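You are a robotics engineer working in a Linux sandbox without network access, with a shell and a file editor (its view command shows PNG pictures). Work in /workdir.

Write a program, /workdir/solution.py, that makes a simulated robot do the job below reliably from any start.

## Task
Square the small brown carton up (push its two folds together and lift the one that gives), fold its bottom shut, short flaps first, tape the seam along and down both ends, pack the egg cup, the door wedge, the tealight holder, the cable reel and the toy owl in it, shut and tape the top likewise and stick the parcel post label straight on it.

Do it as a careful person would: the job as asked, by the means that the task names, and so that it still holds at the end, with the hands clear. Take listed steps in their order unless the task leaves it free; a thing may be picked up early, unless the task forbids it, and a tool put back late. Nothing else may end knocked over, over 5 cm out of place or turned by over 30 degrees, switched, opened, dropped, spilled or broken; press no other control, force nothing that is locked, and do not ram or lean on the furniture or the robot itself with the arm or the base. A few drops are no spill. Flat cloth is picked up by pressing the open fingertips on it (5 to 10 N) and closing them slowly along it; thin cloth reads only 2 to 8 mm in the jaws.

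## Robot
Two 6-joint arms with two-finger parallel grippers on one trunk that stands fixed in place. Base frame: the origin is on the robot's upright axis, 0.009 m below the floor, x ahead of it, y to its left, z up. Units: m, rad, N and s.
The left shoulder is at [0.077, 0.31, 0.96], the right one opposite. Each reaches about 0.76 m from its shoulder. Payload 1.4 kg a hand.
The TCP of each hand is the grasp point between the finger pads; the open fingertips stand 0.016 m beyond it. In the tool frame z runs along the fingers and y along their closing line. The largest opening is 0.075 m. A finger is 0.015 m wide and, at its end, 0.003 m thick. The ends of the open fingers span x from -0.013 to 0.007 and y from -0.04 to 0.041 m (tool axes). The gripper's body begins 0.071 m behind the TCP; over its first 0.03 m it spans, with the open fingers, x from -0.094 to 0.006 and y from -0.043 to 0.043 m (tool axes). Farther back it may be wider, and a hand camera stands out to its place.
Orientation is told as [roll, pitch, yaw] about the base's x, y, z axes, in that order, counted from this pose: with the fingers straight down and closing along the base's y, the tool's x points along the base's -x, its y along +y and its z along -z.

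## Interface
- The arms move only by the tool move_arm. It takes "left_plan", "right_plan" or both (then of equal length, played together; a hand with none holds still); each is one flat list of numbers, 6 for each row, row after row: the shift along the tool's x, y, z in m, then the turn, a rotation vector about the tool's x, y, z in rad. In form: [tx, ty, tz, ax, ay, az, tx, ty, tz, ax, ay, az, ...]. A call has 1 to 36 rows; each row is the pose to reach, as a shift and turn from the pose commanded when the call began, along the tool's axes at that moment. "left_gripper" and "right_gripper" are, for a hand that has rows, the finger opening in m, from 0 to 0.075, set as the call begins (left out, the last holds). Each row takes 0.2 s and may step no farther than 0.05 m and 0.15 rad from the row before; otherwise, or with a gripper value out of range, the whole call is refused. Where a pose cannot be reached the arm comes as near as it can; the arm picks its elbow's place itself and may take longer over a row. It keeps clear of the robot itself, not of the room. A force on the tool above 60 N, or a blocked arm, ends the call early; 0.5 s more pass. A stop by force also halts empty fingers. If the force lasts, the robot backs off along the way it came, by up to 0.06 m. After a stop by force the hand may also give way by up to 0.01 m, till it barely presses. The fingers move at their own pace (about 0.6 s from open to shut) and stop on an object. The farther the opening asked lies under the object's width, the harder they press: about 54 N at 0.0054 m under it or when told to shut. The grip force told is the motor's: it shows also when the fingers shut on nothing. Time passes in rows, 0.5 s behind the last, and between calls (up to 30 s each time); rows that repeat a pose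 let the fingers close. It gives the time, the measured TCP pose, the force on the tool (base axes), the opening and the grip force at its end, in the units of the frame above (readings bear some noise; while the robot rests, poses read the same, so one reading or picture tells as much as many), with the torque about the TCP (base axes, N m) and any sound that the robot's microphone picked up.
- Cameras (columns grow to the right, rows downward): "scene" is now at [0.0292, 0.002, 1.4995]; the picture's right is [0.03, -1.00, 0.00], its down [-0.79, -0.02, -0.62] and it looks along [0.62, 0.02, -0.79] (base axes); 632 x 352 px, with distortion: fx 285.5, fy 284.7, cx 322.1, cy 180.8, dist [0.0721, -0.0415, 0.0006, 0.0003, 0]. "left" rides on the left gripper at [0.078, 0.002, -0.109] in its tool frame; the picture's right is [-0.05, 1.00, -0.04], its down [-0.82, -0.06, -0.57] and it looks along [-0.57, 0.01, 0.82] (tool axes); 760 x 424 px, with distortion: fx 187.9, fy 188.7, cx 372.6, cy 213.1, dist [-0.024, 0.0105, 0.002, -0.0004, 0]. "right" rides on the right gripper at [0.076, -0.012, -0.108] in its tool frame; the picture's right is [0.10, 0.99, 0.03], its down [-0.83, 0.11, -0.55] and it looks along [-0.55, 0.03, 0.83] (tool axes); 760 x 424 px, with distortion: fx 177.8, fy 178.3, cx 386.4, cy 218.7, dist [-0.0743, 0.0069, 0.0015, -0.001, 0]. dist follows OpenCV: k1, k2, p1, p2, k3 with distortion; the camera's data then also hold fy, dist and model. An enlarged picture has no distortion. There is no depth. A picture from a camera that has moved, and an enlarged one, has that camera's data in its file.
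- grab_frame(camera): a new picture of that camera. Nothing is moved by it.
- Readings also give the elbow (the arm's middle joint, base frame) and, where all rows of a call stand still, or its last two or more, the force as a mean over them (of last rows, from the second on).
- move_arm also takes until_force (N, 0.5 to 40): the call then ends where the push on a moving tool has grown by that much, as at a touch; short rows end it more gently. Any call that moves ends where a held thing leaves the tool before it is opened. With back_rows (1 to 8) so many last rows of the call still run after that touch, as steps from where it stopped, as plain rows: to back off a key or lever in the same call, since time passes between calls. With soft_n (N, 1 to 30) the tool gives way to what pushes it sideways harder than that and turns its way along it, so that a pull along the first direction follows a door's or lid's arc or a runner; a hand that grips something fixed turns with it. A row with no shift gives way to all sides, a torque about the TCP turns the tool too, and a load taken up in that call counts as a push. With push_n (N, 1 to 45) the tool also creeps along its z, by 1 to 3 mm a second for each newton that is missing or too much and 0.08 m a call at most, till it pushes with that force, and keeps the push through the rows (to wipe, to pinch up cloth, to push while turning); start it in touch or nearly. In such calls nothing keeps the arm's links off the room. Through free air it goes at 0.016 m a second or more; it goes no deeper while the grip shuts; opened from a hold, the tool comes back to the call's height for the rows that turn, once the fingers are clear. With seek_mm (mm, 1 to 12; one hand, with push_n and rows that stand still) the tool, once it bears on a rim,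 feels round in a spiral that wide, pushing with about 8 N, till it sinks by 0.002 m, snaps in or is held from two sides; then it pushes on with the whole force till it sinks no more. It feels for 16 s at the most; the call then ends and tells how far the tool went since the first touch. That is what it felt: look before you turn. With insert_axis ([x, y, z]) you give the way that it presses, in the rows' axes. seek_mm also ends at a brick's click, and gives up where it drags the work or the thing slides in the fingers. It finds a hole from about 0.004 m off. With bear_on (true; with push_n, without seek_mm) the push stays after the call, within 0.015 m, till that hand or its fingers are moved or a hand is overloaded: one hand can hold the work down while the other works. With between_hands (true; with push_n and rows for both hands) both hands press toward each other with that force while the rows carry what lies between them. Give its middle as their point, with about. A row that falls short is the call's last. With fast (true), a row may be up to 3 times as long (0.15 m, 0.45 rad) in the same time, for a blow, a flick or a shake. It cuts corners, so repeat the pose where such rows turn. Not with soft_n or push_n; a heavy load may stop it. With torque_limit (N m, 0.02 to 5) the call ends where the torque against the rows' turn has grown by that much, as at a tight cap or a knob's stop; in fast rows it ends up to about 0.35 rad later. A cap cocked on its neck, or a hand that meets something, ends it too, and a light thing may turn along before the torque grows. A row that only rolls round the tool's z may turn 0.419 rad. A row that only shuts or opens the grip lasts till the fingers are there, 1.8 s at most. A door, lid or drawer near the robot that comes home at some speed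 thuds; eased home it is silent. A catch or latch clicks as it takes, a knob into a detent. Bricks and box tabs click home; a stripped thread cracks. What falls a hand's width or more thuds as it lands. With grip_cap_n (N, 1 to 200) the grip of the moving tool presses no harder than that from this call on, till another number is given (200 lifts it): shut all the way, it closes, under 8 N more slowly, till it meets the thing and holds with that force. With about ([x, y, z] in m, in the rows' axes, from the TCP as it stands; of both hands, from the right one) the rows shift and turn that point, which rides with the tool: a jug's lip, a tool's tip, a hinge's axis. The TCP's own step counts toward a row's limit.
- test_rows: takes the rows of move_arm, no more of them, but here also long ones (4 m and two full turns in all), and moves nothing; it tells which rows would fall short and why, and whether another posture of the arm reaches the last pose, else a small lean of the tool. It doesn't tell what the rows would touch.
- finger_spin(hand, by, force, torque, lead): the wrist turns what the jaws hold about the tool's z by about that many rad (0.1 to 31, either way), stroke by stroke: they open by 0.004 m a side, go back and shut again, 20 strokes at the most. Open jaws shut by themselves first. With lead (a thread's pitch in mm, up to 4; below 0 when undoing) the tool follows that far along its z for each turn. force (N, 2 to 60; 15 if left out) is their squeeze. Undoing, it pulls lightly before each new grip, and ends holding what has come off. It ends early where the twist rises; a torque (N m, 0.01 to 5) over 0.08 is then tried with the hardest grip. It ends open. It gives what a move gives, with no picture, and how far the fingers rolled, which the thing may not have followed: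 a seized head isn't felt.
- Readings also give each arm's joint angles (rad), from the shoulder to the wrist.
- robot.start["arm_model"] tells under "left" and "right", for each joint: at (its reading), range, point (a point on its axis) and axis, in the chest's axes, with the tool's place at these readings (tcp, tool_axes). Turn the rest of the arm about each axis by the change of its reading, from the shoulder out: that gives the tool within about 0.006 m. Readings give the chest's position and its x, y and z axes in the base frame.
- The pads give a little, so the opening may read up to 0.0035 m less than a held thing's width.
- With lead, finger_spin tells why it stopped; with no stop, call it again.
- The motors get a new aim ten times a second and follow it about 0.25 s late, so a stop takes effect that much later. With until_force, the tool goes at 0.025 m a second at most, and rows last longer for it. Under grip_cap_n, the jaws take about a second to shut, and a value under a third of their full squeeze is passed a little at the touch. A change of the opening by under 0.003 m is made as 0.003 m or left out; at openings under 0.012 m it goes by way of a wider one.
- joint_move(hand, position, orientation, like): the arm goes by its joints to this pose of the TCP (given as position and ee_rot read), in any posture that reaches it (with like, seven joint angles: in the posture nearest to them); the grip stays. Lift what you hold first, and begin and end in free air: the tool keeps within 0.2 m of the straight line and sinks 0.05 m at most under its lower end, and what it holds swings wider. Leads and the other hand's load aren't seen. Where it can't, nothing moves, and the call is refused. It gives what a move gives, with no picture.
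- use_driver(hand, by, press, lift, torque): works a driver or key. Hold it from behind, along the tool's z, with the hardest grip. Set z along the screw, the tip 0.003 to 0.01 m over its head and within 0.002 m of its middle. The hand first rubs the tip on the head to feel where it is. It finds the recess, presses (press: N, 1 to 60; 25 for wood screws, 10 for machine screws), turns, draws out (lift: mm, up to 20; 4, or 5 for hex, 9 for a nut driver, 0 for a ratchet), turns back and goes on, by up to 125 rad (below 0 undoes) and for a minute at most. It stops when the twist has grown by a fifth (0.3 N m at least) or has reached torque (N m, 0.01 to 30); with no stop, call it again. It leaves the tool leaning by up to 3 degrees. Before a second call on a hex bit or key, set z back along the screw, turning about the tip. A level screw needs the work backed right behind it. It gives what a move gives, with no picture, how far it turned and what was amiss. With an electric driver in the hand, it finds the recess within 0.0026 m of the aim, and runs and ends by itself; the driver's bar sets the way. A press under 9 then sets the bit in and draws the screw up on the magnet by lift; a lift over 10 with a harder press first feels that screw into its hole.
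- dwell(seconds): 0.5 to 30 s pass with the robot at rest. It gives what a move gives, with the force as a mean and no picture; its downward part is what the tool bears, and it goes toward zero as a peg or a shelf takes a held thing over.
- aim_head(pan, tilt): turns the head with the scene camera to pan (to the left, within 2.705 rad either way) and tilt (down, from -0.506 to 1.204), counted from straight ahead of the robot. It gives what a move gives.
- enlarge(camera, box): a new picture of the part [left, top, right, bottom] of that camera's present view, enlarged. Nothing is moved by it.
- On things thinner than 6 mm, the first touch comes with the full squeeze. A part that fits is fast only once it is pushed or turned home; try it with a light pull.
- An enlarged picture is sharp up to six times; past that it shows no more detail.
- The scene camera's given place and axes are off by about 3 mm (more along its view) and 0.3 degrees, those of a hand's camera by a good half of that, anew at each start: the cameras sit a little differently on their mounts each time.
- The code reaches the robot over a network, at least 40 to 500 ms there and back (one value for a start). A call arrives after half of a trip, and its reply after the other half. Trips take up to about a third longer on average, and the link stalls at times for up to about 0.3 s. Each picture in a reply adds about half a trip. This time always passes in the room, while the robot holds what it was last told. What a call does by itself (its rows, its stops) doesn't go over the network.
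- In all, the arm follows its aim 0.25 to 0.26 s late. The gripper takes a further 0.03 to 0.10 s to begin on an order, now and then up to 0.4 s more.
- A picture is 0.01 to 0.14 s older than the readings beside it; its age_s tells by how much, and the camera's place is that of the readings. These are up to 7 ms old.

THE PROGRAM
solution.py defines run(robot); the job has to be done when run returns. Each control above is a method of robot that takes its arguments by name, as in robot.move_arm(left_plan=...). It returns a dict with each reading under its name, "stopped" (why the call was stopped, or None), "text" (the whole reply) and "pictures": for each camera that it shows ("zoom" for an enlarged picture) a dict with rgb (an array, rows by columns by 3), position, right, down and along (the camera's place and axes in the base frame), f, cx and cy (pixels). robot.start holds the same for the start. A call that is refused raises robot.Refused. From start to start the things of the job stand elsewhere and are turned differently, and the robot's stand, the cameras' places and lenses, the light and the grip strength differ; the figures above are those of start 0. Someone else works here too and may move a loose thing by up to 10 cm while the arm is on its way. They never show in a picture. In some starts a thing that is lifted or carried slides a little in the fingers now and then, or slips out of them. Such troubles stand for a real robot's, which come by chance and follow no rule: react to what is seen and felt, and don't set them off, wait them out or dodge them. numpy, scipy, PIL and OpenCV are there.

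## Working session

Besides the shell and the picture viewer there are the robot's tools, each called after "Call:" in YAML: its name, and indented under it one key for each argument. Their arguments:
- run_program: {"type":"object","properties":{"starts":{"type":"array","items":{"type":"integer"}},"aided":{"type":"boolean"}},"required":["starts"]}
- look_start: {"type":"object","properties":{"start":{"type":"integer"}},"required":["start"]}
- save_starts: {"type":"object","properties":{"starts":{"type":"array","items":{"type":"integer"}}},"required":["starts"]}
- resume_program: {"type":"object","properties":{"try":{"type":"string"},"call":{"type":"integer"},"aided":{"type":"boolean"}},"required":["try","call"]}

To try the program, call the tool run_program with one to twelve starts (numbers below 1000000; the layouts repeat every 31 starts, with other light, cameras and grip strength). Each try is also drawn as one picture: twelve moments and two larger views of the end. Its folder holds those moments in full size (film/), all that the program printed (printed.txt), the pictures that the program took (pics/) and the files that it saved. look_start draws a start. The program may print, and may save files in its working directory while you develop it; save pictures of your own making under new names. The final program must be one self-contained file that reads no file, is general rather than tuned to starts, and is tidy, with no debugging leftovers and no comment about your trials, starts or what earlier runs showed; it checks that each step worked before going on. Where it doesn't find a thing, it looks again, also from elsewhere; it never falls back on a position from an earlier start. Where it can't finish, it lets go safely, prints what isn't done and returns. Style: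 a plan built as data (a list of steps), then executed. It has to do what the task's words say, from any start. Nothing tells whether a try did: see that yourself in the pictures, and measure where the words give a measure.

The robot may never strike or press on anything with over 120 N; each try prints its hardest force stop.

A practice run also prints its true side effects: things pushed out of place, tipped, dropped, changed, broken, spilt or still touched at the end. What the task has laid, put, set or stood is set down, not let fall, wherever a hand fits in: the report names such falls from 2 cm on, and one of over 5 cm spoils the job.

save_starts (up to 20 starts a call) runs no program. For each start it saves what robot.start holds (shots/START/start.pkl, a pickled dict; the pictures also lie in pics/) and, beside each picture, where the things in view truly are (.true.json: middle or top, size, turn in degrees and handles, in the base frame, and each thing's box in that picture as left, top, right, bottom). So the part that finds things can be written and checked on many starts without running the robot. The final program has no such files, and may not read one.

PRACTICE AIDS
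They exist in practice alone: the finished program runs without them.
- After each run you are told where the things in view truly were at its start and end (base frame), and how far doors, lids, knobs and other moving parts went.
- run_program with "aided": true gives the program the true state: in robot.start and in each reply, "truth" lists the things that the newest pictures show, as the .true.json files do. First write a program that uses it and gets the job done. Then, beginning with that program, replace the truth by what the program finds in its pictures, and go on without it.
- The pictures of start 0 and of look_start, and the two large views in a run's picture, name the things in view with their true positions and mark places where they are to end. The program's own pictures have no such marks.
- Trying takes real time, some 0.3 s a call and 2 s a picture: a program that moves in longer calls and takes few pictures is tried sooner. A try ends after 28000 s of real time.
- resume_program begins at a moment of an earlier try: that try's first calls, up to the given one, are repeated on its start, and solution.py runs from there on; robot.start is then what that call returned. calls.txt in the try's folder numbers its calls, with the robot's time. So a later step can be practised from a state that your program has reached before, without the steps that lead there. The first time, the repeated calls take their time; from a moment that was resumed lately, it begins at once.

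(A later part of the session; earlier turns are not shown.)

```bash
cd /workdir && cat src/kin.py src/rig.py
```

```text
import copy
import itertools
import math

import cv2
import numpy as np
from scipy.optimize import least_squares
from scipy.spatial.transform import Rotation

# ---------------------------------------------------------------- geometry

AHEAD, LEFT, UP = np.eye(3)
R_DOWN = np.diag([-1.0, 1.0, -1.0])
DEG = math.pi / 180
HANDS = ('left', 'right')
OTHER = {'left': 'right', 'right': 'left'}


class Failed(Exception):
    """A step could not be done."""


def require(condition, trouble):
    if not condition:
        raise Failed(trouble)


def vec(*a):
    return np.array(a, float)


def norm(v):
    return np.linalg.norm(v, axis=-1)


def unit(v):
    v = np.asarray(v, float)
    return v / np.maximum(norm(v), 1e-12)[..., None]


def rotv(v):
    return cv2.Rodrigues(np.asarray(v, float))[0]


def rot(axis, angle):
    return rotv(np.asarray(axis, float) * float(angle))


def rlog(R):
    return Rotation.from_matrix(R).as_rotvec()


def spins(axis, angles):
    """Rotations about one coordinate axis, for an array of angles."""
    i, j = (axis + 1) % 3, (axis + 2) % 3
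    R = np.zeros(np.shape(angles) + (3, 3))
    R[..., axis, axis] = 1
    R[..., i, i] = R[..., j, j] = np.cos(angles)
    R[..., j, i] = np.sin(angles)
    R[..., i, j] = -R[..., j, i]
    return R


def from_rpy(rpy):
    return Rotation.from_euler('xyz', rpy).as_matrix() @ R_DOWN


def to_rpy(R):
    return Rotation.from_matrix(R @ R_DOWN).as_euler('xyz')


def axes(z, x):
    """Tool axes with the fingers along z and the camera's side toward x."""
    z = unit(z)
    y = unit(np.cross(z, x))
    return np.column_stack([np.cross(y, z), y, z])


def heading(yaw):
    return vec(math.cos(yaw), math.sin(yaw), 0)


def bearing(v):
    return math.atan2(v[1], v[0])


def leaning(toward, tilt):
    """The downward direction, tilted toward a level one."""
    return math.sin(tilt) * np.asarray(toward) - math.cos(tilt) * UP


def wrap(angle, period=2 * math.pi):
    return (angle + period / 2) % period - period / 2


class Pose:
    """A place and three axes (the columns of R)."""

    def __init__(self, p, R=None):
        self.p = np.array(p, float)
        self.R = np.eye(3) if R is None else np.array(R, float)

    def __mul__(self, other):
        return Pose(self.p + self.R @ other.p, self.R @ other.R)

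    def inv(self):
        return Pose(-self.R.T @ self.p, self.R.T)

    def at(self, *local):
        return np.asarray(local[0] if len(local) == 1 else local, float) @ self.R.T + self.p

    def local(self, points):
        return (np.asarray(points, float) - self.p) @ self.R

    def moved(self, shift):
        return Pose(self.p + shift, self.R)

    def back(self, distance):
        return Pose(self.p - distance * self.R[:, 2], self.R)

    def turned(self, axis, angle, about=None):
        R = rot(axis, angle)
        about = self.p if about is None else about
        return Pose(about + R @ (self.p - about), R @ self.R)

    def toward(self, other, share):
        return Pose(self.p + share * (other.p - self.p), rotv(share * rlog(other.R @ self.R.T)) @ self.R)

    def angle_to(self, other):
        return float(norm(rlog(other.R @ self.R.T)))


class Box:
    """A block, given by the pose of its middle and its half sizes."""
    SIGNS = np.array(list(itertools.product((-1, 1), repeat=3)), float)

    def __init__(self, pose, half):
        self.pose, self.half = pose, np.array(half, float)

    def corners(self):
        return self.pose.at(self.SIGNS * self.half)

    def distance(self, points):
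        d = np.abs(self.pose.local(points)) - self.half
        return norm(np.maximum(d, 0)) + np.minimum(d.max(-1), 0)


# ---------------------------------------------------------------- the arms

class Arm:
    """An arm's kinematics. Its joints: swivel, shoulder, elbow, wrist pitch, wrist yaw and roll."""
    LINKS = np.array([[0.02, 0, 0], [0, 0, 0.264], [0.245, 0, 0.06], [0, 0, -0.074], [0, 0, 0], [-0.044, 0, -0.1663]])
    SHAFTS = (2, 1, 1, 1, 0, 2)
    ZERO = vec(0, 0, 1, 1, 0, 0) * math.pi / 2
    LOW = vec(-2.5, -1.536, 0.035, -1.536, -1.536, -2.059)
    HIGH = vec(2.5, 2.059, 3.054, 1.536, 1.536, 2.059)
    STIFFNESS = vec(80, 80, 80, 10, 10, 10)
    FRICTION = vec(0.3, 1.2, 0.8, 0.05, 0.07, 0.04)
    WAYS = unit([way for way in itertools.product((-1, 0, 1), repeat=3) if any(way)])
    # balls (x, y, z, radius) that cover a finger and the rest of the hand, in the tool's axes
    FINGER = np.array([[0, .002, .011, .006], [-.004, .003, -.001, .009], [-.001, .006, -.018, .010],
                       [-.018, .005, -.014, .010], [-.005, .009, -.036, .013], [-.033, .008, -.03, .012],
                       [-.008, .014, -.058, .016], [-.048, .012, -.048, .014], [-.072, .014, -.066, .016]])
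    HAND = np.array([[x, y, -.088, .02] for x in (-.008, -.043, -.078) for y in (-.027, 0, .027)] +
                    [[-.044, 0, -.12, .032], [-.044, 0, -.166, .045], [.015, 0, -.125, .012],
                     [.045, 0, -.125, .012], [.085, 0, -.122, .028]])
    # among all the balls: the camera and what is held, those at the shoulder and those about the elbow
    OUTRIGGERS, SHOULDER, ELBOW = slice(31, -9), slice(-9, -7), slice(-7, -2)

    def __init__(self, hand):
        self.side = 1 if hand == 'right' else -1
        self.shift = np.zeros(3)

    @property
    def base(self):
        return vec(0.06, -0.3 * self.side, 0.96) + self.shift

    def joints(self, reading):
        s = self.side
        return vec(s * reading[0], reading[1], reading[3], reading[4], s * (math.pi / 2 - reading[5]), -s * reading[6])

    def chain(self, q):
        """The tool's place and axes, and each joint's place and shaft; q may be an array of postures."""
        q = np.asarray(q, float) - self.ZERO
        p, R = self.base + np.zeros(q.shape[:-1] + (3,)), np.eye(3)
        points, shafts = [], []
        for i, shaft in enumerate(self.SHAFTS):
            R = R @ spins(shaft, q[..., i])
            points.append(p)
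            shafts.append(R[..., shaft])
            p = p + R @ self.LINKS[i]
        return p, R @ R_DOWN, np.stack(points, -2), np.stack(shafts, -2)

    def forward(self, q):
        return Pose(*self.chain(q)[:2])

    def inverse(self, poses):
        """The postures for a list of poses, and the room (rad) that each has to the arm's limits."""
        return self.solve(np.array([pose.p for pose in poses]), np.array([pose.R for pose in poses]))

    def solve(self, p, R):
        R = R @ R_DOWN
        wrist = p - R @ self.LINKS[5] - self.base
        swivel = np.arctan2(wrist[:, 1], wrist[:, 0])
        M = spins(2, -swivel) @ R
        pitch = wrap(np.arctan2(M[:, 0, 2], M[:, 2, 2]) + 1.0) - 1.0
        link = -self.LINKS[3, 2]
        out = norm(wrist[:, :2]) - self.LINKS[0, 0] + link * np.sin(pitch)
        up = wrist[:, 2] + link * np.cos(pitch)
        upper, fore = self.LINKS[1, 2], norm(self.LINKS[2])
        cosine = (out ** 2 + up ** 2 - upper ** 2 - fore ** 2) / (2 * upper * fore)
        bend = np.arccos(np.clip(cosine, -1, 1))
        shoulder = np.arctan2(out, up) - np.arctan2(fore * np.sin(bend), upper + fore * np.cos(bend))
        elbow = bend + math.atan2(self.LINKS[2, 2], self.LINKS[2, 0])
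        q = np.column_stack([swivel, shoulder, elbow, pitch + math.pi - shoulder - elbow,
                             -np.arcsin(np.clip(M[:, 1, 2], -1, 1)), np.arctan2(M[:, 1, 0], M[:, 1, 1])])
        stretch = 8 * (upper + fore - np.hypot(out, up))
        return q, np.minimum(np.minimum(q - self.LOW, self.HIGH - q).min(1), stretch)

    def reachable(self, pose):
        """The pose itself or, if it is just out of reach, the same place with the tool turned as little as need be."""
        for angle in np.arange(0, 25, 1.5) * DEG:
            R = Rotation.from_rotvec(angle * self.WAYS).as_matrix() @ pose.R
            slack = self.solve(pose.p, R)[1]
            if slack.max() > 0:
                return Pose(pose.p, R[slack.argmax()])
        raise Failed('the %s arm cannot reach there' % HANDS[self.side > 0])

    def torques(self, q, force, point):
        """What the joints must give for the tool to exert this force at a point given in its own axes."""
        p, R, points, shafts = self.chain(q)
        at = p + np.einsum('...ij,...j->...i', R, point)
        return np.einsum('...ji,...i->...j', np.cross(shafts, at[..., None, :] - points), force)

    def balls(self, q, opening, held=None):
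        """Middles and radii of balls that cover the fingers (first), the hand, what it holds and the links."""
        p, R, points, _ = self.chain(q)
        finger = self.FINGER + [0, opening / 2, 0, 0]
        local = np.vstack([finger, finger * [1, -1, 1, 1], self.HAND] + ([] if held is None else [held]))
        middles = [p[..., None, :] + np.einsum('...ij,kj->...ki', R, local[:, :3])]
        for joint, shares in ((1, (0.0, 0.25, 0.5, 0.75, 1.0)), (2, (0.25, 0.5, 0.75, 1.0))):
            a, b = points[..., joint, None, :], points[..., joint + 1, None, :]
            middles.append(a + vec(*shares)[:, None] * (b - a))
        return np.concatenate(middles, -2), np.r_[local[:, 3], .055, .05, .045, .045, .06, .065, .05, .04, .045]
from kin import *  # LOCAL

# ---------------------------------------------------------------- the robot


class View:
    """A picture with its camera."""

    def __init__(self, d):
        self.rgb = np.ascontiguousarray(d['rgb']).astype(np.uint8)
        u, _, vt = np.linalg.svd(np.column_stack([d['right'], d['down'], d['along']]))
        self.pose = Pose(d['position'], u @ vt)
        self.K = np.array([[d['f'], 0, d['cx'] - 0.5], [0, d.get('fy', d['f']), d['cy'] - 0.5], [0, 0, 1.0]])
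        self.dist = np.array(d.get('dist', np.zeros(5)), float)
        self.h, self.w = self.rgb.shape[:2]

    def project(self, points, pose=None):
        c = (pose or self.pose).local(points)
        z = np.maximum(c[..., 2], 1e-4)
        x, y = c[..., 0] / z, c[..., 1] / z
        k1, k2, p1, p2, k3 = self.dist
        r2 = np.minimum(x * x + y * y, 6.0)
        g = 1 + r2 * (k1 + r2 * (k2 + r2 * k3))
        xd = x * g + 2 * p1 * x * y + p2 * (r2 + 2 * x * x)
        yd = y * g + p1 * (r2 + 2 * y * y) + 2 * p2 * x * y
        return np.stack([self.K[0, 0] * xd + self.K[0, 2], self.K[1, 1] * yd + self.K[1, 2]], -1)

    def shows(self, points, rim=4):
        uv = self.project(points)
        return (self.pose.local(points)[..., 2] > 0.02) & np.all((uv > rim) & (uv < [self.w - rim, self.h - rim]), -1)

    def rays(self, pixels):
        pixels = np.asarray(pixels, float)
        n = cv2.undistortPointsIter(pixels.reshape(-1, 1, 2), self.K, self.dist, None, None,
                                    (cv2.TERM_CRITERIA_COUNT, 30, 0)).reshape(-1, 2)
        return (np.c_[n, np.ones(len(n))] @ self.pose.R.T).reshape(pixels.shape[:-1] + (3,))

    def on_level(self, pixels, z):
        d = self.rays(pixels)
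        return self.pose.p + d * ((z - self.pose.p[2]) / d[..., 2])[..., None]


class Aim(Pose):
    """A pose of the tool, with the force that it is to exert at a point given in its own axes."""

    def __init__(self, pose, force=None, point=None):
        super().__init__(pose.p, pose.R)
        self.force = np.array(getattr(pose, 'force', (0, 0, 0)) if force is None else force, float)
        self.point = np.array(getattr(pose, 'point', (0, 0, 0.013)) if point is None else point, float)

    def toward(self, other, share):
        return Aim(super().toward(other, share), self.force + share * (other.force - self.force), other.point)


PARK = {'left': Pose([0.10, 0.52, 1.0], from_rpy([0, 0, 1.3])), 'right': Pose([0.10, -0.52, 1.0], from_rpy([0, 0, -1.3]))}


class Rig:
    """The robot's controls, in true poses of the base frame."""

    def __init__(self, robot):
        self.robot = robot
        self.now = robot.start
        self.arm = {h: Arm(h) for h in HANDS}
        self.offset = {h: np.zeros(6) for h in HANDS}
        self.lens = {h: Pose(np.zeros(3)) for h in HANDS}
        self.payload = {h: (0.0, np.zeros(3)) for h in HANDS}
        self.held = {h: None for h in HANDS}
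        self.berth = 0.025
        self.obstacles = {'stand': [Box(Pose([0.045, 0, 0.6]), (0.115, 0.41, 0.295)),
                                    Box(Pose([-0.04, 0, 1.2]), (0.05, 0.05, 0.4))]}
        self.sent = {h: self.reading(h) for h in HANDS}
        self.aim = {h: Aim(self.pose(h)) for h in HANDS}
        self.camera = {h: View(self.now['pictures'][h]) for h in HANDS}
        for hand, view in self.camera.items():
            view.mount = self.reading(hand).inv() * view.pose

    def reading(self, hand):
        return Pose(self.now[hand + '_position'], from_rpy(self.now[hand + '_ee_rot']))

    def read_joints(self, hand):
        return self.arm[hand].joints(self.now[hand + '_joint angles'])

    def joints(self, hand):
        return self.read_joints(hand) + self.offset[hand]

    def pose(self, hand):
        return self.arm[hand].forward(self.joints(hand))

    def width(self, hand):
        return self.now[hand + '_gripper_width']

    def force(self, hand):
        """What the tool exerts at its aim's point, reckoned from how far the soft joints have given way."""
        arm, q, (weight, middle) = self.arm[hand], self.joints(hand), self.payload[hand]
        sent = arm.inverse([self.sent[hand].moved(arm.shift)])[0][0] + self.offset[hand]
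        torques = (sent - q) * arm.STIFFNESS - arm.torques(q, weight * UP, middle)
        levers = np.column_stack([arm.torques(q, way, self.aim[hand].point) for way in np.eye(3)])
        return np.linalg.lstsq(levers / arm.FRICTION[:, None], torques / arm.FRICTION, rcond=None)[0]

    def call(self, name, **arguments):
        try:
            reply = getattr(self.robot, name)(**arguments)
        except self.robot.Refused as refusal:
            raise Failed('%s was refused: %s' % (name, refusal)) from None
        if 'left_position' in reply:
            self.now = reply
        return reply

    def look(self, camera, box=None):
        """A new picture, or an enlarged part of it."""
        if box is None:
            view = View(self.call('grab_frame', camera=camera)['pictures'][camera])
        else:
            view = View(self.call('enlarge', camera=camera, box=[int(round(b)) for b in box])['pictures']['zoom'])
        if camera in HANDS:
            view.mount = self.reading(camera).inv() * view.pose
            view.pose = self.pose(camera) * self.lens[camera] * view.mount
        view.arms = tuple(np.concatenate(part) for part in zip(*(self.balls(h) for h in HANDS)))
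        return view

    def balls(self, hand, q=None, opening=None):
        return self.arm[hand].balls(self.joints(hand) if q is None else q,
                                    self.width(hand) if opening is None else opening, self.held[hand])

    def room(self, hand, q, opening=None, ignore=()):
        """For each of these postures, how far the arm stays from the obstacles, the other arm and itself."""
        middles, radii = self.balls(hand, q, opening)
        boxes = [box for name, boxes in self.obstacles.items() if name not in ignore for box in boxes]
        things = np.delete(np.min([box.distance(middles) for box in boxes], 0) - radii, Arm.SHOULDER, 1)
        own = norm(middles[:, Arm.OUTRIGGERS, None] - middles[:, None, Arm.ELBOW]) - radii[Arm.OUTRIGGERS, None] - radii[Arm.ELBOW]
        room = np.minimum(things.min(1), own.min((1, 2)) + 0.02)
        return room if 'arm' in ignore else np.minimum(room, self.apart((middles, radii), self.balls(OTHER[hand])))

    def apart(self, mine, theirs):
        """The gap between the arms' balls, less the berth that the robot insists on round its links."""
        a, b = (np.r_[radii[:18] - 0.01, radii[18:-9], radii[-9:] + self.berth] for _, radii in (mine, theirs))
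        return ((norm(mine[0][:, :, None] - theirs[0]) - b).min(-1) - a).min(-1)

    def route(self, hand, start, goal, opening=None, margin=0.02):
        """Postures that lead from start to goal clear of everything: two random trees, then short cuts."""
        ends = np.array([start, goal])
        at_ends = np.minimum(self.room(hand, ends, opening) - 0.002, margin)
        weights = vec(1, 1, 1, 0.6, 0.6, 0.4)

        def line(a, b):
            return np.linspace(a, b, 2 + int(np.abs((b - a) * weights).sum() / 0.06))

        def clear(a, b):
            q = line(a, b)
            need = (at_ends + 0.04 * norm((q[:, None] - ends) * weights)).min(1)
            return np.all(self.room(hand, q, opening) >= np.minimum(need, margin))

        random = np.random.default_rng(0)
        low, high = np.maximum(Arm.LOW + [0, .3, .5, .1, .1, .1], ends.min(0) - 0.9), np.minimum(Arm.HIGH - .1, ends.max(0) + 0.9)
        trees, way = ([[start]], [[goal]]), [start, goal] if clear(start, goal) else None
        for attempt in range(0 if way else 1500):
            mine, theirs = trees if attempt % 2 else trees[::-1]
            target = low + (high - low) * random.random(6)
            branch = min(mine, key=lambda b: norm((b[-1] - target) * weights))
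            new = branch[-1] + (target - branch[-1]) * min(1, random.uniform(0.1, 0.6) / norm((target - branch[-1]) * weights))
            if clear(branch[-1], new):
                mine.append(branch + [new])
                facing = min(theirs, key=lambda b: norm((b[-1] - new) * weights))
                if clear(new, facing[-1]):
                    way = (mine[-1] + facing[::-1])[::1 if attempt % 2 else -1]
                    break
        if way is None:
            raise Failed('the %s arm finds no free way' % hand)
        for _ in range(40 if len(way) > 2 else 0):
            i, j = sorted(random.choice(len(way) - 1, 2, replace=False))
            a, b = (way[k] + random.random() * (way[k + 1] - way[k]) for k in (i, j))
            if clear(a, b):
                way[i + 1:j + 1] = [a, b]
        return np.vstack([np.linspace(a, b, 2 + int(np.abs(b - a).max() / 0.1))[1:] for a, b in zip(way, way[1:])])

    def travel(self, hand, goal, opening=None):
        """Goes through free air to a pose, and sets the fingers on the way."""
        arm = self.arm[hand]
        goal = arm.reachable(goal)
        q = arm.inverse([self.aim[hand], goal])[0]
        way = self.route(hand, q[0], q[1], max(self.width(hand), opening or 0))
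        path = [arm.forward(posture) for posture in way[:-1]] + [goal]
        self.move({hand: path}, None if opening is None else {hand: opening}, step=0.048, turn=0.14, rest=1)

    def commands(self, hand, aims):
        """The poses to send so that the soft joints come to rest at these aims."""
        arm = self.arm[hand]
        q = arm.inverse(aims)[0]
        weight, middle = self.payload[hand]
        torques = arm.torques(q, np.array([a.force for a in aims]), np.array([a.point for a in aims]))
        torques += arm.torques(q, weight * UP, middle)
        q = q - self.offset[hand] + torques / arm.STIFFNESS
        q = np.clip(q, arm.LOW + [.01, .01, .3, .01, .01, .01], arm.HIGH - 0.01)
        return [Pose(p - arm.shift, R) for p, R in zip(*arm.chain(q)[:2])]

    def jump(self, hand, pose):
        """Goes to a pose by the joints; this also tells exactly what the arm was last sent."""
        sent = self.commands(hand, [Aim(pose)])[0]
        self.call('joint_move', hand=hand, position=sent.p.tolist(), orientation=to_rpy(sent.R).tolist())
        self.sent[hand], self.aim[hand] = sent, Aim(pose)

    def move(self, paths, grips=None, step=0.03, turn=0.12, rest=0, **options):
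        """Plays the hands' lists of aims together."""
        paths = {h: [Aim(a) for a in (p if isinstance(p, list) else [p])] for h, p in paths.items()}
        rows = {h: [] for h in paths}
        last = {h: self.aim[h] for h in paths}
        for i in range(max(len(p) for p in paths.values())):
            goal = {h: p[min(i, len(p) - 1)] for h, p in paths.items()}
            for h, part in self.divide(last, goal, step, turn).items():
                rows[h] += part
            last = goal
        for h, aims in rows.items():
            for i in np.flatnonzero(self.arm[h].inverse(aims)[1] < 0):
                aims[i] = Aim(self.arm[h].reachable(aims[i]), aims[i].force, aims[i].point)
            last[h], rows[h] = aims[-1], self.commands(h, aims)
        sends = {h: [self.sent[h]] for h in paths}
        for goal in zip(*rows.values()):
            for h, part in self.divide({h: sends[h][-1] for h in paths}, dict(zip(rows, goal)), 0.048, 0.14).items():
                sends[h] += part
        sends = {h: s[1:] + s[-1:] * rest for h, s in sends.items()}
        for first in range(0, len(sends[h]), 36):
            arguments = dict(options)
            for h in paths:
                steps = [self.sent[h].inv() * s for s in sends[h][first:first + 36]]
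                arguments[h + '_plan'] = [float(v) for s in steps for v in (*s.p, *rlog(s.R))]
                if grips and h in grips and first == 0:
                    arguments[h + '_gripper'] = float(grips[h])
            reply = self.call('move_arm', **arguments)
            stopped = reply['stopped'] or ('out of reach' if 'out of reach' in reply['text'] else None)
            self.berth += 0.01 * ('would meet' in reply['text'])
            for h in paths:
                self.sent[h] = self.reading(h) if stopped else sends[h][first:first + 36][-1]
                self.aim[h] = Aim(self.pose(h)) if stopped else last[h]
            if stopped:
                raise Failed('the move was stopped: %s' % stopped)

    @staticmethod
    def divide(starts, goals, step, turn):
        """Equally many rows for each hand, none longer than this step and turn."""
        n = max(max(norm(goals[h].p - starts[h].p) / step, starts[h].angle_to(goals[h]) / turn,
                    norm(Aim(goals[h]).force - Aim(starts[h]).force) / 2.5) for h in goals)
        n = max(1, math.ceil(n - 1e-6))
        return {h: [starts[h].toward(goals[h], (k + 1) / n) for k in range(n)] for h in goals}

    def true_up(self, hand):
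        """Makes up for what the joints' friction has left the tool short of its aim."""
        aim = self.aim[hand]
        self.move({hand: Aim(aim.moved(np.clip(aim.p - self.pose(hand).p, -0.012, 0.012)), aim.force, aim.point)}, rest=1)
        self.aim[hand] = aim

    def grip(self, hand, width, rows=4, **options):
        self.move({hand: [self.aim[hand]] * rows}, {hand: width}, **options)

    def wait(self, seconds):
        calls = math.ceil(seconds / 30)
        for _ in range(calls):
            self.call('dwell', seconds=max(0.5, seconds / calls))

    def park(self, *hands):
        for hand in hands or [h for h in HANDS if self.held[h] is None]:
            if norm(self.aim[hand].p - PARK[hand].p) > 0.02:
                self.travel(hand, PARK[hand])
```

```bash
cd /workdir && cat src/see.py src/touch.py src/bench.py
```

```text
from rig import *  # LOCAL

# ---------------------------------------------------------------- the carton and how it is seen

LEFT_END, RIGHT_END, NEAR, FAR = range(4)


class Carton:
    """The carton about its middle: x along it, z through its open ends. Flaps: [lower, upper][-x, +x, -y, +y]."""
    LENGTH, WIDTH, HEIGHT, FLAP, BOARD = 0.22, 0.15, 0.101, 0.0757, 0.0035

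    def __init__(self, pose, corner=2 * DEG, flaps=None):
        self.pose, self.corner = pose, corner
        self.flaps = np.zeros((2, 4)) if flaps is None else np.array(flaps, float)

    def wall(self, side):
        """A wall's middle, with y pointing inward."""
        along = vec(self.LENGTH / 2, 0, 0)
        across = self.WIDTH / 2 * vec(-math.cos(self.corner), math.sin(self.corner), 0)
        middle, span = ((-along, -across), (along, across), (-across, along), (across, -along))[side]
        R = rot(UP, bearing(span))
        return self.pose * Pose(middle - self.BOARD / 2 * R[:, 1], R)

    def panels(self):
        """Each wall, followed by its lower flap and its upper flap."""
        boxes = []
        for side in range(4):
            wall = self.wall(side)
            span, rim = (self.WIDTH / 2, self.HEIGHT / 2 - self.BOARD) if side < 2 else (self.LENGTH / 2, self.HEIGHT / 2)
            boxes.append(Box(wall, (span, self.BOARD / 2, rim)))
            for end, angle in zip((-1, 1), self.flaps[:, side]):
                flap = wall * Pose(end * rim * UP, rot(AHEAD, -end * angle)) * Pose(end * self.FLAP / 2 * UP)
                boxes.append(Box(flap, (span - 0.003, self.BOARD / 2, self.FLAP / 2)))
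        return boxes

    def at(self, pose):
        return Carton(pose, self.corner, self.flaps)

    def folded(self, angles):
        """The same with some upper flaps at other angles, given in degrees for each side."""
        carton = self.at(self.pose)
        for side, angle in angles.items():
            carton.flaps[1, side] = angle * DEG
        return carton

    def resting(self, level):
        lowest = min(box.pose.p[2] - np.abs(box.pose.R[2]) @ box.half for box in self.panels())
        return self.at(self.pose.moved((level - lowest) * UP))

    def renamed(self):
        """The same standing carton, told with z up and x to the robot's right."""
        R, corner, flaps = self.pose.R, self.corner, self.flaps
        if R[2, 2] < -0.5:
            R, corner, flaps = R * [1, -1, -1], math.pi - corner, flaps[::-1, [0, 1, 3, 2]]
        if R[1, 0] > 0:
            R, flaps = R * [-1, -1, 1], flaps[:, [1, 0, 3, 2]]
        return Carton(Pose(self.pose.p, R), corner, flaps)

    def on_wall(self, side, force, height=0.0, along=0.0):
        """A point on a wall's outside, and a push on it."""
        wall = self.wall(side)
        return wall.at(along, -self.BOARD / 2, height), force * wall.R[:, 1]

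    def on_flap(self, side, force, radius=0.058, along=0.0):
        """A point on an upper flap's outside, and a push on it."""
        flap = self.panels()[3 * side + 2].pose
        return flap.at(along, -self.BOARD / 2, radius - self.FLAP / 2), force * flap.R[:, 1]

    def lid(self):
        """The middle of the shut upper end."""
        return Pose(self.pose.p + (self.HEIGHT + self.BOARD) / 2 * UP, rot(UP, bearing(self.pose.R[:, 0])))


def ray_depths(eye, rays, boxes):
    """How far along each ray it meets the first of these boxes."""
    nearest = np.full(len(rays), np.inf)
    for box in boxes:
        start, d = box.pose.local(eye), rays @ box.pose.R + 1e-12
        a, b = (-box.half - start) / d, (box.half - start) / d
        enter, leave = np.minimum(a, b).max(1), np.maximum(a, b).min(1)
        nearest = np.where((enter < leave) & (enter > 0), np.minimum(nearest, enter), nearest)
    return nearest


def hidden(view, points):
    """Which points the robot's arms hide in this picture."""
    middles, radii = view.arms
    d, m = points - view.pose.p, middles - view.pose.p
    along = unit(d) @ m.T
    return ((norm(m) ** 2 - along ** 2 < (radii + 0.004) ** 2) & (along > 0) & (along < norm(d)[:, None])
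            & (norm(m) > radii + 0.04)).any(1)


def sample(image, pixels):
    pixels = np.asarray(pixels, np.float32)
    flat = pixels.reshape(len(pixels), -1, 2)
    values = cv2.remap(image, flat[..., 0], flat[..., 1], cv2.INTER_LINEAR, borderMode=cv2.BORDER_REPLICATE)
    return values.reshape(pixels.shape[:-1] + image.shape[2:])


def table_colour(view, level):
    points = np.array([(x, y, level) for x in np.arange(0.36, 0.9, 0.015) for y in np.arange(-0.8, 0.4, 0.015)])
    points = points[view.shows(points) & ~hidden(view, points)]
    colours = sample(view.rgb, view.project(points)) + 1.0 if len(points) > 50 else view.rgb[::8, ::8].reshape(-1, 3) + 1.0
    paleness = colours.min(1) / colours.max(1)
    colours = colours[paleness >= min(0.75, np.percentile(paleness, 90))]
    tint = colours[:, 0] / colours[:, 2]
    return np.median(colours[np.abs(tint - np.sort(tint)[len(tint) // 3]) < 0.08], 0)


def warmth(view, level):
    """A picture that is bright on cardboard and about zero on the table and all that is grey."""
    if not hasattr(view, 'warm'):
        grey = table_colour(view, level)
        rgb = cv2.GaussianBlur(view.rgb.astype(np.float32), (0, 0), 0.7)
        view.warm = rgb[..., 0] - np.float32(grey[0] / grey[2]) * rgb[..., 2]
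    return view.warm


def outline(view, boxes, spacing=0.008):
    """Points of the boxes' silhouette: each one's box, its place on that box and the outward way in the picture."""
    owners, places, tangents, outward = [], [], [], []
    for k, box in enumerate(boxes):
        eye = box.pose.local(view.pose.p)
        for axis, si, sj in itertools.product((0, 2), (-1, 1), (-1, 1)):
            i, j = (axis + 1) % 3, (axis + 2) % 3
            if (si * eye[i] > box.half[i]) != (sj * eye[j] > box.half[j]):
                n = max(2, int(2 * box.half[axis] / spacing))
                edge = np.zeros((n, 3))
                edge[:, axis], edge[:, i], edge[:, j] = (np.arange(n) * 2 + 1) / n - 1, si, sj
                owners += [k] * n
                places.append(edge * box.half)
                tangents += [box.pose.R[:, axis]] * n
                outward += [si * box.pose.R[:, i] + sj * box.pose.R[:, j]] * n
    owners, places = np.array(owners), np.vstack(places)
    points = on_boxes(boxes, owners, places)
    pixels = view.project(points)
    normals = unit(view.project(points + 1e-4 * np.array(tangents)) - pixels) @ [[0, 1], [-1, 0]]
    normals *= np.sign(((view.project(points + 1e-4 * np.array(outward)) - pixels) * normals).sum(1))[:, None]
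    keep = view.shows(points) & ~hidden(view, points)
    for gap in (0.3, 2, 5):
        keep &= np.isinf(ray_depths(view.pose.p, view.rays(pixels + gap * normals), boxes))
    return owners[keep], places[keep], normals[keep]


def on_boxes(boxes, owners, places):
    R, p = np.array([b.pose.R for b in boxes]), np.array([b.pose.p for b in boxes])
    return np.einsum('nij,nj->ni', R[owners], places) + p[owners]


def match_outline(view, image, boxes, reach):
    """Seeks, within this many pixels of the silhouette, where the picture falls off to the background."""
    owners, places, normals = outline(view, boxes)
    if not len(owners):
        return owners, places, normals, normals, 0
    pixels = view.project(on_boxes(boxes, owners, places))
    half = int(np.clip(reach / 4, 2, 6))
    steps = np.arange(-int(reach) - half - 1, int(reach) + half + 2)
    profiles = sample(image, pixels[:, None] + steps[:, None] * normals[:, None])
    level = max(np.percentile(profiles[:, :half], 60), 8.0)
    profiles = np.clip(profiles / level, -0.15, 1.4)
    kernel = np.r_[np.ones(half), 0, -np.ones(half)].astype(np.float32) / half
    fall = cv2.filter2D(profiles, -1, kernel[None])[:, half:-half]
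    steps = steps[half:-half]
    best = (fall * (1 - 0.4 * (steps / reach) ** 2))[:, 1:-1].argmax(1) + 1
    a, b, c = (fall[np.arange(len(fall)), best + k] for k in (-1, 0, 1))
    shift = steps[best] + np.clip((c - a) / (2 * (b - np.minimum(a, c)) + 1e-6), -0.5, 0.5)
    good = (b > 0.3) & (b >= a) & (b >= c)
    return owners[good], places[good], normals[good], (pixels + shift[:, None] * normals)[good], len(good)


def misfit(view, boxes, match):
    owners, places, normals, pixels, _ = match
    return ((view.project(on_boxes(boxes, owners, places)) - pixels) * normals).sum(1)


def fit_outline(views, level, model, spreads, reaches):
    """Varies model(x), which gives boxes and may set the views' poses, till it fits the pictures' cardboard.

    Gives x and the share of the silhouette that fits. Reaches are in rad."""
    x = np.zeros(len(spreads))
    for reach in reaches:
        boxes = model(x * spreads)
        matches = [match_outline(v, warmth(v, level), boxes, max(3.0, reach * v.K[0, 0])) for v in views]

        def residuals(x):
            boxes = model(x * spreads)
            return np.concatenate([misfit(v, boxes, m) / v.K[0, 0] for v, m in zip(views, matches)]) / (reach / 6)

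        for _ in range(3):
            r = residuals(x)
            J = np.column_stack([(residuals(x + 1e-3 * e) - r) / 1e-3 for e in np.eye(len(x))])
            dx = np.zeros(len(x))
            for _ in range(4):
                w = 0.25 / (1 + (r + J @ dx) ** 2)
                dx = -np.linalg.solve(J.T @ (w[:, None] * J) + np.eye(len(x)), J.T @ (w * r) + x)
            x = x + dx
    return x * spreads, (np.abs(residuals(x)) < 2).sum() / max(1, sum(m[-1] for m in matches))
from find import *  # LOCAL

# ---------------------------------------------------------------- choosing how to hold the hands

TIP = vec(0, 0, 0.011)
TIP_RADIUS = 0.006
UNREACHED = 1000.0


def all_turns(spacing=14 * DEG):
    """Tool axes, evenly spread, with the fingers anywhere from straight down to level."""
    turns = []
    for tilt in np.arange(0.5, 7) * spacing:
        for yaw in np.linspace(-math.pi, math.pi, round(2 * math.pi * math.sin(tilt) / spacing), endpoint=False):
            z = leaning(heading(yaw), tilt)
            turns += [axes(z, rot(z, roll) @ -heading(yaw)) for roll in np.arange(16) * math.pi / 8]
    return np.array(turns)


TURNS = all_turns()


def shortfall(value, wanted):
    return np.maximum(1 - value / wanted, 0) ** 2


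def strain(rig, hand, p, R, opening=0.0, boxes=(), ignore=()):
    """The postures for these poses, and how awkward each is: near the arm's limits, these boxes or anything else.

    The fingertips may touch the boxes."""
    q, slack = rig.arm[hand].solve(p, R)
    cost, kept = np.full(len(q), UNREACHED), slack > 0.02
    if kept.any():
        cost[kept] = 1.5 * shortfall(slack[kept], 0.3) + 2 * shortfall(rig.room(hand, q[kept], opening, ignore), 0.02)
    if kept.any() and boxes:
        middles, radii = rig.balls(hand, q[kept], opening)
        gaps = np.min([box.distance(middles) for box in boxes], 0) - radii
        cost[kept] += shortfall(gaps[:, np.r_[2:9, 11:18]].min(1), 0.008) + 2 * shortfall(gaps[:, 18:].min(1), 0.02)
    return q, cost


def choose(rig, hand, options, poses, opening=0.0, scenes=None, ignore=()):
    """Of options, given with their costs, the one whose poses(*option) suit the arm best; gives its cost too."""
    costs = []
    for k, column in enumerate(zip(*(poses(*option) for option in options))):
        p, R = np.array([pose.p for pose in column]), np.array([pose.R for pose in column])
        costs.append(strain(rig, hand, p, R, opening, scenes[k] if scenes else (), ignore)[1])
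    total = np.max(costs, 0) + 0.3 * np.mean(costs, 0) + list(options.values())
    log_choice(hand, list(options)[total.argmin()], total.min(), np.array(costs)[:, total.argmin()])  # DEV
    return list(options)[total.argmin()], total.min()


class Touch:
    """The shut fingers push on a point: with their tips, or with a flank just behind the tips if it is on an edge."""
    FLANKS = unit([[-.72, .1, -.69], [-.72, -.1, -.69], [0, .2, -1], [0, -.2, -1]])

    def __init__(self, point, force, on_edge=False):
        self.point, self.force, self.on_edge = point, force, on_edge

    def choices(self, rig, hand, boxes, ignore, keep=400):
        """The best poses for it, with their postures, balls and costs."""
        p = self.point - TIP_RADIUS * unit(self.force) - TURNS @ TIP
        q, cost = strain(rig, hand, p, TURNS, 0.0, boxes, ignore)
        push = unit(self.force) @ TURNS
        cost += 5 * (push @ self.FLANKS.T).max(1) ** 2 + 0.3 * (1 + TURNS[:, 2, 2]) if self.on_edge else 0.3 * (1 - push[:, 2])
        best = np.argsort(cost)[:keep]
        if cost[best[0]] >= UNREACHED:
            raise Failed('the %s arm cannot reach there' % hand)
        middles, radii = rig.balls(hand, q[best], 0.0)
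        return dict(p=p[best], R=TURNS[best], q=q[best], cost=cost[best], middles=middles, radii=radii)


def cheapest(rig, choices, others):
    """The cheapest smooth way through the stages' choices that stays off the other arm's balls."""
    total, steps = 0, []
    for k, choice in enumerate(choices):
        if k:
            sums = total + 2 * (((choice['q'][:, None] - choices[k - 1]['q']) * [1, .5, .5, 1, 1, .6]) ** 2).sum(-1)
            steps.append(sums.argmin(1))
            total = sums.min(1)
        total = total + choice['cost']
        if others:
            total = total + 3 * shortfall(rig.apart((choice['middles'], choice['radii']), others[k]), 0.055)
    picks = [int(total.argmin())]
    for step in steps[::-1]:
        picks.insert(0, step[picks[0]])
    return total.min(), picks


def steer(rig, touches, scenes, ignore=()):
    """An aim for each touch of one hand or both; scenes holds the boxes that are about at each."""
    ignore = ('carton', *ignore) + (('arm',) if len(touches) == 2 else ())
    choices = {h: [t.choices(rig, h, boxes, ignore) for t, boxes in zip(touches[h], scenes)] for h in touches}
    results = []
    for order in itertools.permutations(touches):
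        picks, costs, others = {}, {}, None
        for h in order * len(order):
            costs[h], picks[h] = cheapest(rig, choices[h], others)
            others = [(c['middles'][i], c['radii']) for c, i in zip(choices[h], picks[h])]
        results.append((sum(costs.values()), picks))
    picks = min(results, key=lambda r: r[0])[1]
    log('steer %.1f' % min(r[0] for r in results), *[h[0] + ' ' + ','.join('%.0f' % (10 * c['cost'][i]) for c, i in zip(choices[h], picks[h])) for h in touches])  # DEV
    return {h: [Aim(Pose(c['p'][i], c['R'][i]), t.force) for t, c, i in zip(touches[h], choices[h], picks[h])]
            for h in touches}


def eased(aim, gap=0.0):
    """An aim without its force, drawn back by this gap."""
    return aim.moved(-gap * unit(aim.force))


def fingertips(point, z, x):
    """The pose with the ends of the fingers at this point."""
    return Pose(point, axes(z, x)).back(0.016)


def viewing_postures(rig, hand, points, side=UP, boxes=()):
    """Postures, best first, in which the hand's camera sees these points from near by and from about this side."""
    arm, view, middle = rig.arm[hand], rig.camera[hand], points.mean(0)
    postures = np.random.default_rng(0).uniform([-1.3, -.5, .8, -1.3, -1.3, -1.8], [1.3, 1.1, 2.6, 1.3, 1.3, 1.8], (60000, 6))
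    p, R = arm.chain(postures)[:2]
    away = p + R @ view.mount.p - middle
    postures = postures[(norm(away) < 0.5) & (unit(away) @ side > 0.55 + 0.3 * bool(boxes)) & ((unit(away) * R[..., 2]).sum(1) < -0.4)][:1500]
    rated = []
    for q in postures[rig.room(hand, postures) > 0.05] if len(postures) else ():
        view.pose, view.arms = arm.forward(q) * view.mount, rig.balls(hand, q)
        seen = view.shows(points, 15) & ~hidden(view, points) & (ray_depths(view.pose.p, points - view.pose.p, boxes) > 0.97)
        rated.append((seen.mean() - norm(view.pose.p - middle), q))
    if len(rated) < 6:
        raise Failed('the %s hand finds no place to look from' % hand)
    log('viewing', hand, len(rated), '%.2f' % max(r[0] for r in rated))  # DEV
    return np.array([q for _, q in sorted(rated, key=lambda r: -r[0])])
from touch import *  # LOCAL

# ---------------------------------------------------------------- what is known of the table


class Bench:
    """The table and the things on it, as the head's camera places them."""

    def __init__(self, rig):
        self.rig = rig
        self.items, self.load, self.taken = {}, dict.fromkeys(HANDS), {}
        self.wide = self.view = self.level = self.table = self.tray = self.spot = self.packing_spot = self.squaring_spot = None
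        self.carton = self.shapes = self.gun = self.gun_home = self.gun_rest = self.label = self.label_plan = None
        self.attempt = 0

    def view_of(self, point, half):
        """An enlarged picture from the head, this far (rad) to either side of a point."""
        wide = self.wide
        reach = min(half * wide.K[0, 0], wide.w / 2 - 1) * vec(1, wide.h / wide.w)
        middle = np.clip(wide.project(point), reach, vec(wide.w, wide.h) - reach)
        self.view = self.rig.look('scene', [*middle - reach, *middle + reach])
        return self.view

    def overview(self):
        return self.view_of(self.wide.pose.at(0, 0, 1), 0.8)

    def hand_view(self, hand, points, side=UP, boxes=()):
        rig = self.rig
        rig.travel(hand, rig.arm[hand].forward(viewing_postures(rig, hand, points, side, boxes)[0]))
        return rig.look(hand)

    def seek(self, name, see, place, half, hand=None):
        """Looks where a thing should be, then all over the table with the arms aside, then through the free hands."""
        found = hand and see(self.rig.look(hand)) or see(self.view_of(place, half))
        if not found:
            self.rig.park()
            found = see(self.view_of(place, half)) or see(self.overview())
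            found = found and (see(self.view_of(getattr(found, 'pose', found).p, half)) or found)
        for hand, y in zip(HANDS, (0.1, -0.45)):
            if not found and self.load[hand] is None:
                found = see(self.hand_view(hand, ring(0.2, 0) + vec(self.table.at(0.2, 0.65, 0)[0], y, self.level)))
                self.rig.park(hand)
        if not found:
            raise Failed('the %s is not to be seen' % name)
        return found

    def find_table(self):
        """Turns the head till it sees the flat carton, whose size tells the table's height."""
        guess = self.rig.now['chest position'][2] - 0.22
        for pan in (-0.3, 0.1, -0.7):
            self.rig.call('aim_head', pan=pan, tilt=1.0)
            self.wide = self.rig.look('scene')
            view = self.overview()
            carton = search_carton(view, guess, card_votes(view, guess, [], 4), 4, flat_carton(0.5, 0, guess, -90 * DEG), range(-80, 90, 10))
            found = see_level(self.view_of(carton.pose.p, 0.42), carton, guess)
            if found:
                self.level, self.table = found[0], see_table(self.wide, found[0])
                self.rig.obstacles['table'] = [Box(self.table * Pose([0.4, 0.66, -0.3]), (0.41, 0.68, 0.3))]
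                self.rig.obstacles['back'] = [Box(self.table * Pose([0.7, 1.0, 0]), (0.21, 0.35, 0.08))]
                return self.expect(found[1])
        raise Failed('the carton is not to be seen')

    def expect(self, carton, *others):
        """The carton should be like this from now on, though it may turn out like one of the others."""
        self.carton = carton.renamed()
        self.shapes = [self.carton] + [other.renamed() for other in others]
        self.rig.obstacles['carton'] = carton.panels()

    def see_carton(self, view):
        others = [box for name in ('tape gun', 'leaflet', *ITEMS) for box in self.rig.obstacles.get(name, ())]
        return see_carton(view, self.level, others, self.shapes)

    def find_carton(self):
        self.expect(self.seek('carton', self.see_carton, self.carton.pose.p, 0.42))
        compare(self)  # DEV
        return self.carton

    def confirm_carton(self):
        """Makes sure that the carton was not moved while the arms were on their way."""
        pose, seen = self.carton.pose, self.see_carton(self.view_of(self.carton.pose.p, 0.42))
        if seen and (norm(seen.pose.p - pose.p) > 0.012 or seen.pose.angle_to(pose) > 7 * DEG):
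            self.expect(seen)
            raise Failed('the carton has been moved')

    def floor(self, point):
        """The height that a loose thing stands at there; None where none can be."""
        if self.rig.obstacles['table'][0].distance(point) > 0.04 or self.gun and self.load['right'] != 'tape gun' and \
                min(box.distance(point) for box in gun_boxes(self.gun)) < 0.015:
            return None
        return self.level + 0.004 * (self.tray is None or self.tray.distance(point) < 0.01)

    def find_item(self, name, hand=None):
        place = self.items[name].pose.p if name in self.items else self.table.at(0.2, 1.05, 0)
        item = self.seek(name, lambda view: see_item(view, self.level, name, self.floor), place, 0.3, hand)
        self.items[name], self.rig.obstacles[name] = item, [item]
        return item

    def find_gun(self, hand=None):
        place = self.gun.at(0.07, 0, 0) if self.gun else self.table.at(0.25, 0.3, 0)
        self.gun = self.seek('tape gun', lambda view: see_gun(view, self.level), place, 0.35, hand)
        self.rig.obstacles['tape gun'] = gun_boxes(self.gun)
        return self.gun

    def see_label(self, view=None):
        return see_label(view or self.view_of(self.label.p, 0.22), self.level, self.level + FEEDER_HEIGHT)

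    def find_label(self):
        place = self.label.p if self.label else self.table.at(0.4, 0.8, FEEDER_HEIGHT)
        self.label = self.seek('label', self.see_label, place, 0.22)
        self.rig.obstacles['feeder'] = [Box(self.label * Pose([0.026, 0, -FEEDER_HEIGHT / 2]), (0.06, 0.06, FEEDER_HEIGHT / 2))]
        return self.label

    def hold(self, hand, name, pose):
        """Notes that the hand has gripped a thing in this pose."""
        rig, self.load[hand], self.taken[hand] = self.rig, name, pose
        del rig.obstacles[name]
        if name in ITEMS:
            item = self.items[name]
            ends = item.pose.at(np.outer((-1, 1), (item.half[0] - item.half[1]) * AHEAD))
            rig.held[hand] = np.c_[pose.local(ends), np.full(2, item.half[1] + 0.003)]
        else:
            self.gun_home = self.gun_home or self.gun
            rig.held[hand] = np.c_[pose.local(self.gun.at(GUN_BALLS[:, :3])), GUN_BALLS[:, 3]]
            rig.payload[hand] = (GUN_WEIGHT, pose.local(self.gun.at(0.1, 0.01, 0)))

    def let_go(self, hand, pose=None):
        """Notes that the hand's load now stands where the hand has this pose or, with no pose, that it is lost."""
        rig, name = self.rig, self.load[hand]
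        self.load[hand], rig.held[hand], rig.payload[hand] = None, None, (0.0, np.zeros(3))
        if pose and name in ITEMS:
            self.items[name] = Box(pose * self.taken[hand].inv() * self.items[name].pose, self.items[name].half)
            rig.obstacles[name] = [self.items[name]]
        elif pose:
            self.gun = pose * self.taken[hand].inv() * self.gun
            rig.obstacles[name] = gun_boxes(self.gun)

    def has_lost(self, hand):
        return self.load[hand] not in (None, 'label') and self.rig.width(hand) < 0.01

    def confirm_load(self, hand):
        require(not self.has_lost(hand), 'the %s has slipped out of the hand' % self.load[hand])

    def free_spot(self, wish, radius, inset, ignore=(), shape=((0, 0, 0),)):
        """The place nearest to this one that leaves so much room round a shape and lies so far from the table's edge."""
        steps = np.arange(-0.25, 0.25, 0.005)
        spots = np.array([(wish[0] + x, wish[1] + y, self.level + 0.012) for x in steps for y in steps])
        room = np.min([box.distance(spots[:, None] + shape).min(1) for name, boxes in self.rig.obstacles.items()
                       if name not in ('table', *ignore) for box in boxes], 0)
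        lack = np.maximum(radius - room, 0) + np.maximum(inset - self.table.local(spots)[:, 0], 0)
        return spots[(norm(spots[:, :2] - wish[:2]) + 4 * lack).argmin(), :2]


def survey(bench):
    rig = bench.rig
    for hand in HANDS:
        rig.jump(hand, PARK[hand])
    bench.find_table()
    compare(bench, True)  # DEV
    rig.obstacles['leaflet'] = [see_leaflet(bench.wide, bench.level) or Box(bench.table * Pose([0.7, 0.5, 0]), (0.2, 0.3, 0.3))]
    bench.find_gun()
    bench.find_label()
    middle = np.mean([bench.find_item(name).pose.p for name in ITEMS], 0)
    bench.tray = see_tray(bench.view_of(middle, 0.3), bench.level, middle)
    rig.obstacles['tray'] = [bench.tray]
    bench.spot = bench.free_spot(vec(0.37, -0.19), 0.165, 0.105, ('carton', 'tape gun'))
    bench.packing_spot = bench.free_spot(vec(0.37, bench.spot[1] - 0.12), 0.15, 0.095, ('carton', 'tape gun'))
    opening = [(0.127, y, 0) for y in np.linspace(-0.26, 0.15, 7)] + [(x, 0.22, 0) for x in (-0.09, 0, 0.09)]
    bench.squaring_spot = bench.free_spot(vec(0.435, -0.19), 0.015, 0.09, ('carton', 'tape gun'), opening)
    log('table', bench.table, 'spots', bench.spot, bench.packing_spot, bench.squaring_spot)  # DEV


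def fit_arm(hand, views, carton, level):
    """The joint offsets, shift and camera mount with which all these pictures show the carton where it is."""
    arm, boxes = Arm(hand), carton.panels()

    def model(x):
        arm.shift = x[6:9]
        for view in views:
            view.pose = arm.forward(view.q + x[:6]) * Pose(x[9:12], rotv(x[12:])) * view.mount
            view.arms = arm.balls(view.q + x[:6], view.opening)
        return boxes

    spreads = vec(.008, .01, .012, .04, .025, .04, .012, .008, .01, .002, .002, .002, .003, .003, .003)
    return fit_outline(views, level, model, spreads, (0.2, 0.14, 0.08, 0.05, 0.03, 0.02, 0.015))


def calibrate(bench, hand):
    """Learns where the hand truly is, by looking at the flat carton in postures as unlike as can be."""
    rig, carton = bench.rig, bench.find_carton()
    rim = carton.pose.at([(u, 0, v) for u in np.linspace(-.185, .185, 7) for v in (-.125, .125)] +
                         [(u, 0, v) for u in (-.185, .185) for v in (-.09, -.03, .03, .09)])
    rig.obstacles['carton'] = [Box(bench.table * Pose([0.4, 0.66, 0]), (0.45, 0.7, 0.08))]
    postures, picked, views = viewing_postures(rig, hand, rim)[:100], [0], []
    while len(picked) < 6:
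        picked.append(norm((postures[:, None] - postures[picked]) * [2, 2, 2, 1, 1, .7]).min(1).argmax())
    for q in sorted(postures[picked], key=lambda q: q[5]):
        rig.travel(hand, rig.arm[hand].forward(q))
        rig.wait(0.5)
        views.append(rig.look(hand))
        views[-1].q, views[-1].opening = rig.read_joints(hand), rig.width(hand)
    rig.park(hand)
    bench.expect(carton)
    bench.confirm_carton()
    x, share = fit_arm(hand, views, carton, bench.level)
    log('calib', hand, np.round(x[:6] / DEG, 1), np.round(x[6:12] * 1000, 1), '%.2f' % share)  # DEV
    if share < 0.6:
        raise Failed('the %s hand does not find the carton where the head saw it' % hand)
    rig.offset[hand], rig.arm[hand].shift, rig.lens[hand] = x[:6], x[6:9], Pose(x[9:12], rotv(x[12:]))
    rig.aim[hand] = Aim(rig.pose(hand))
    rig.travel(hand, PARK[hand])
```

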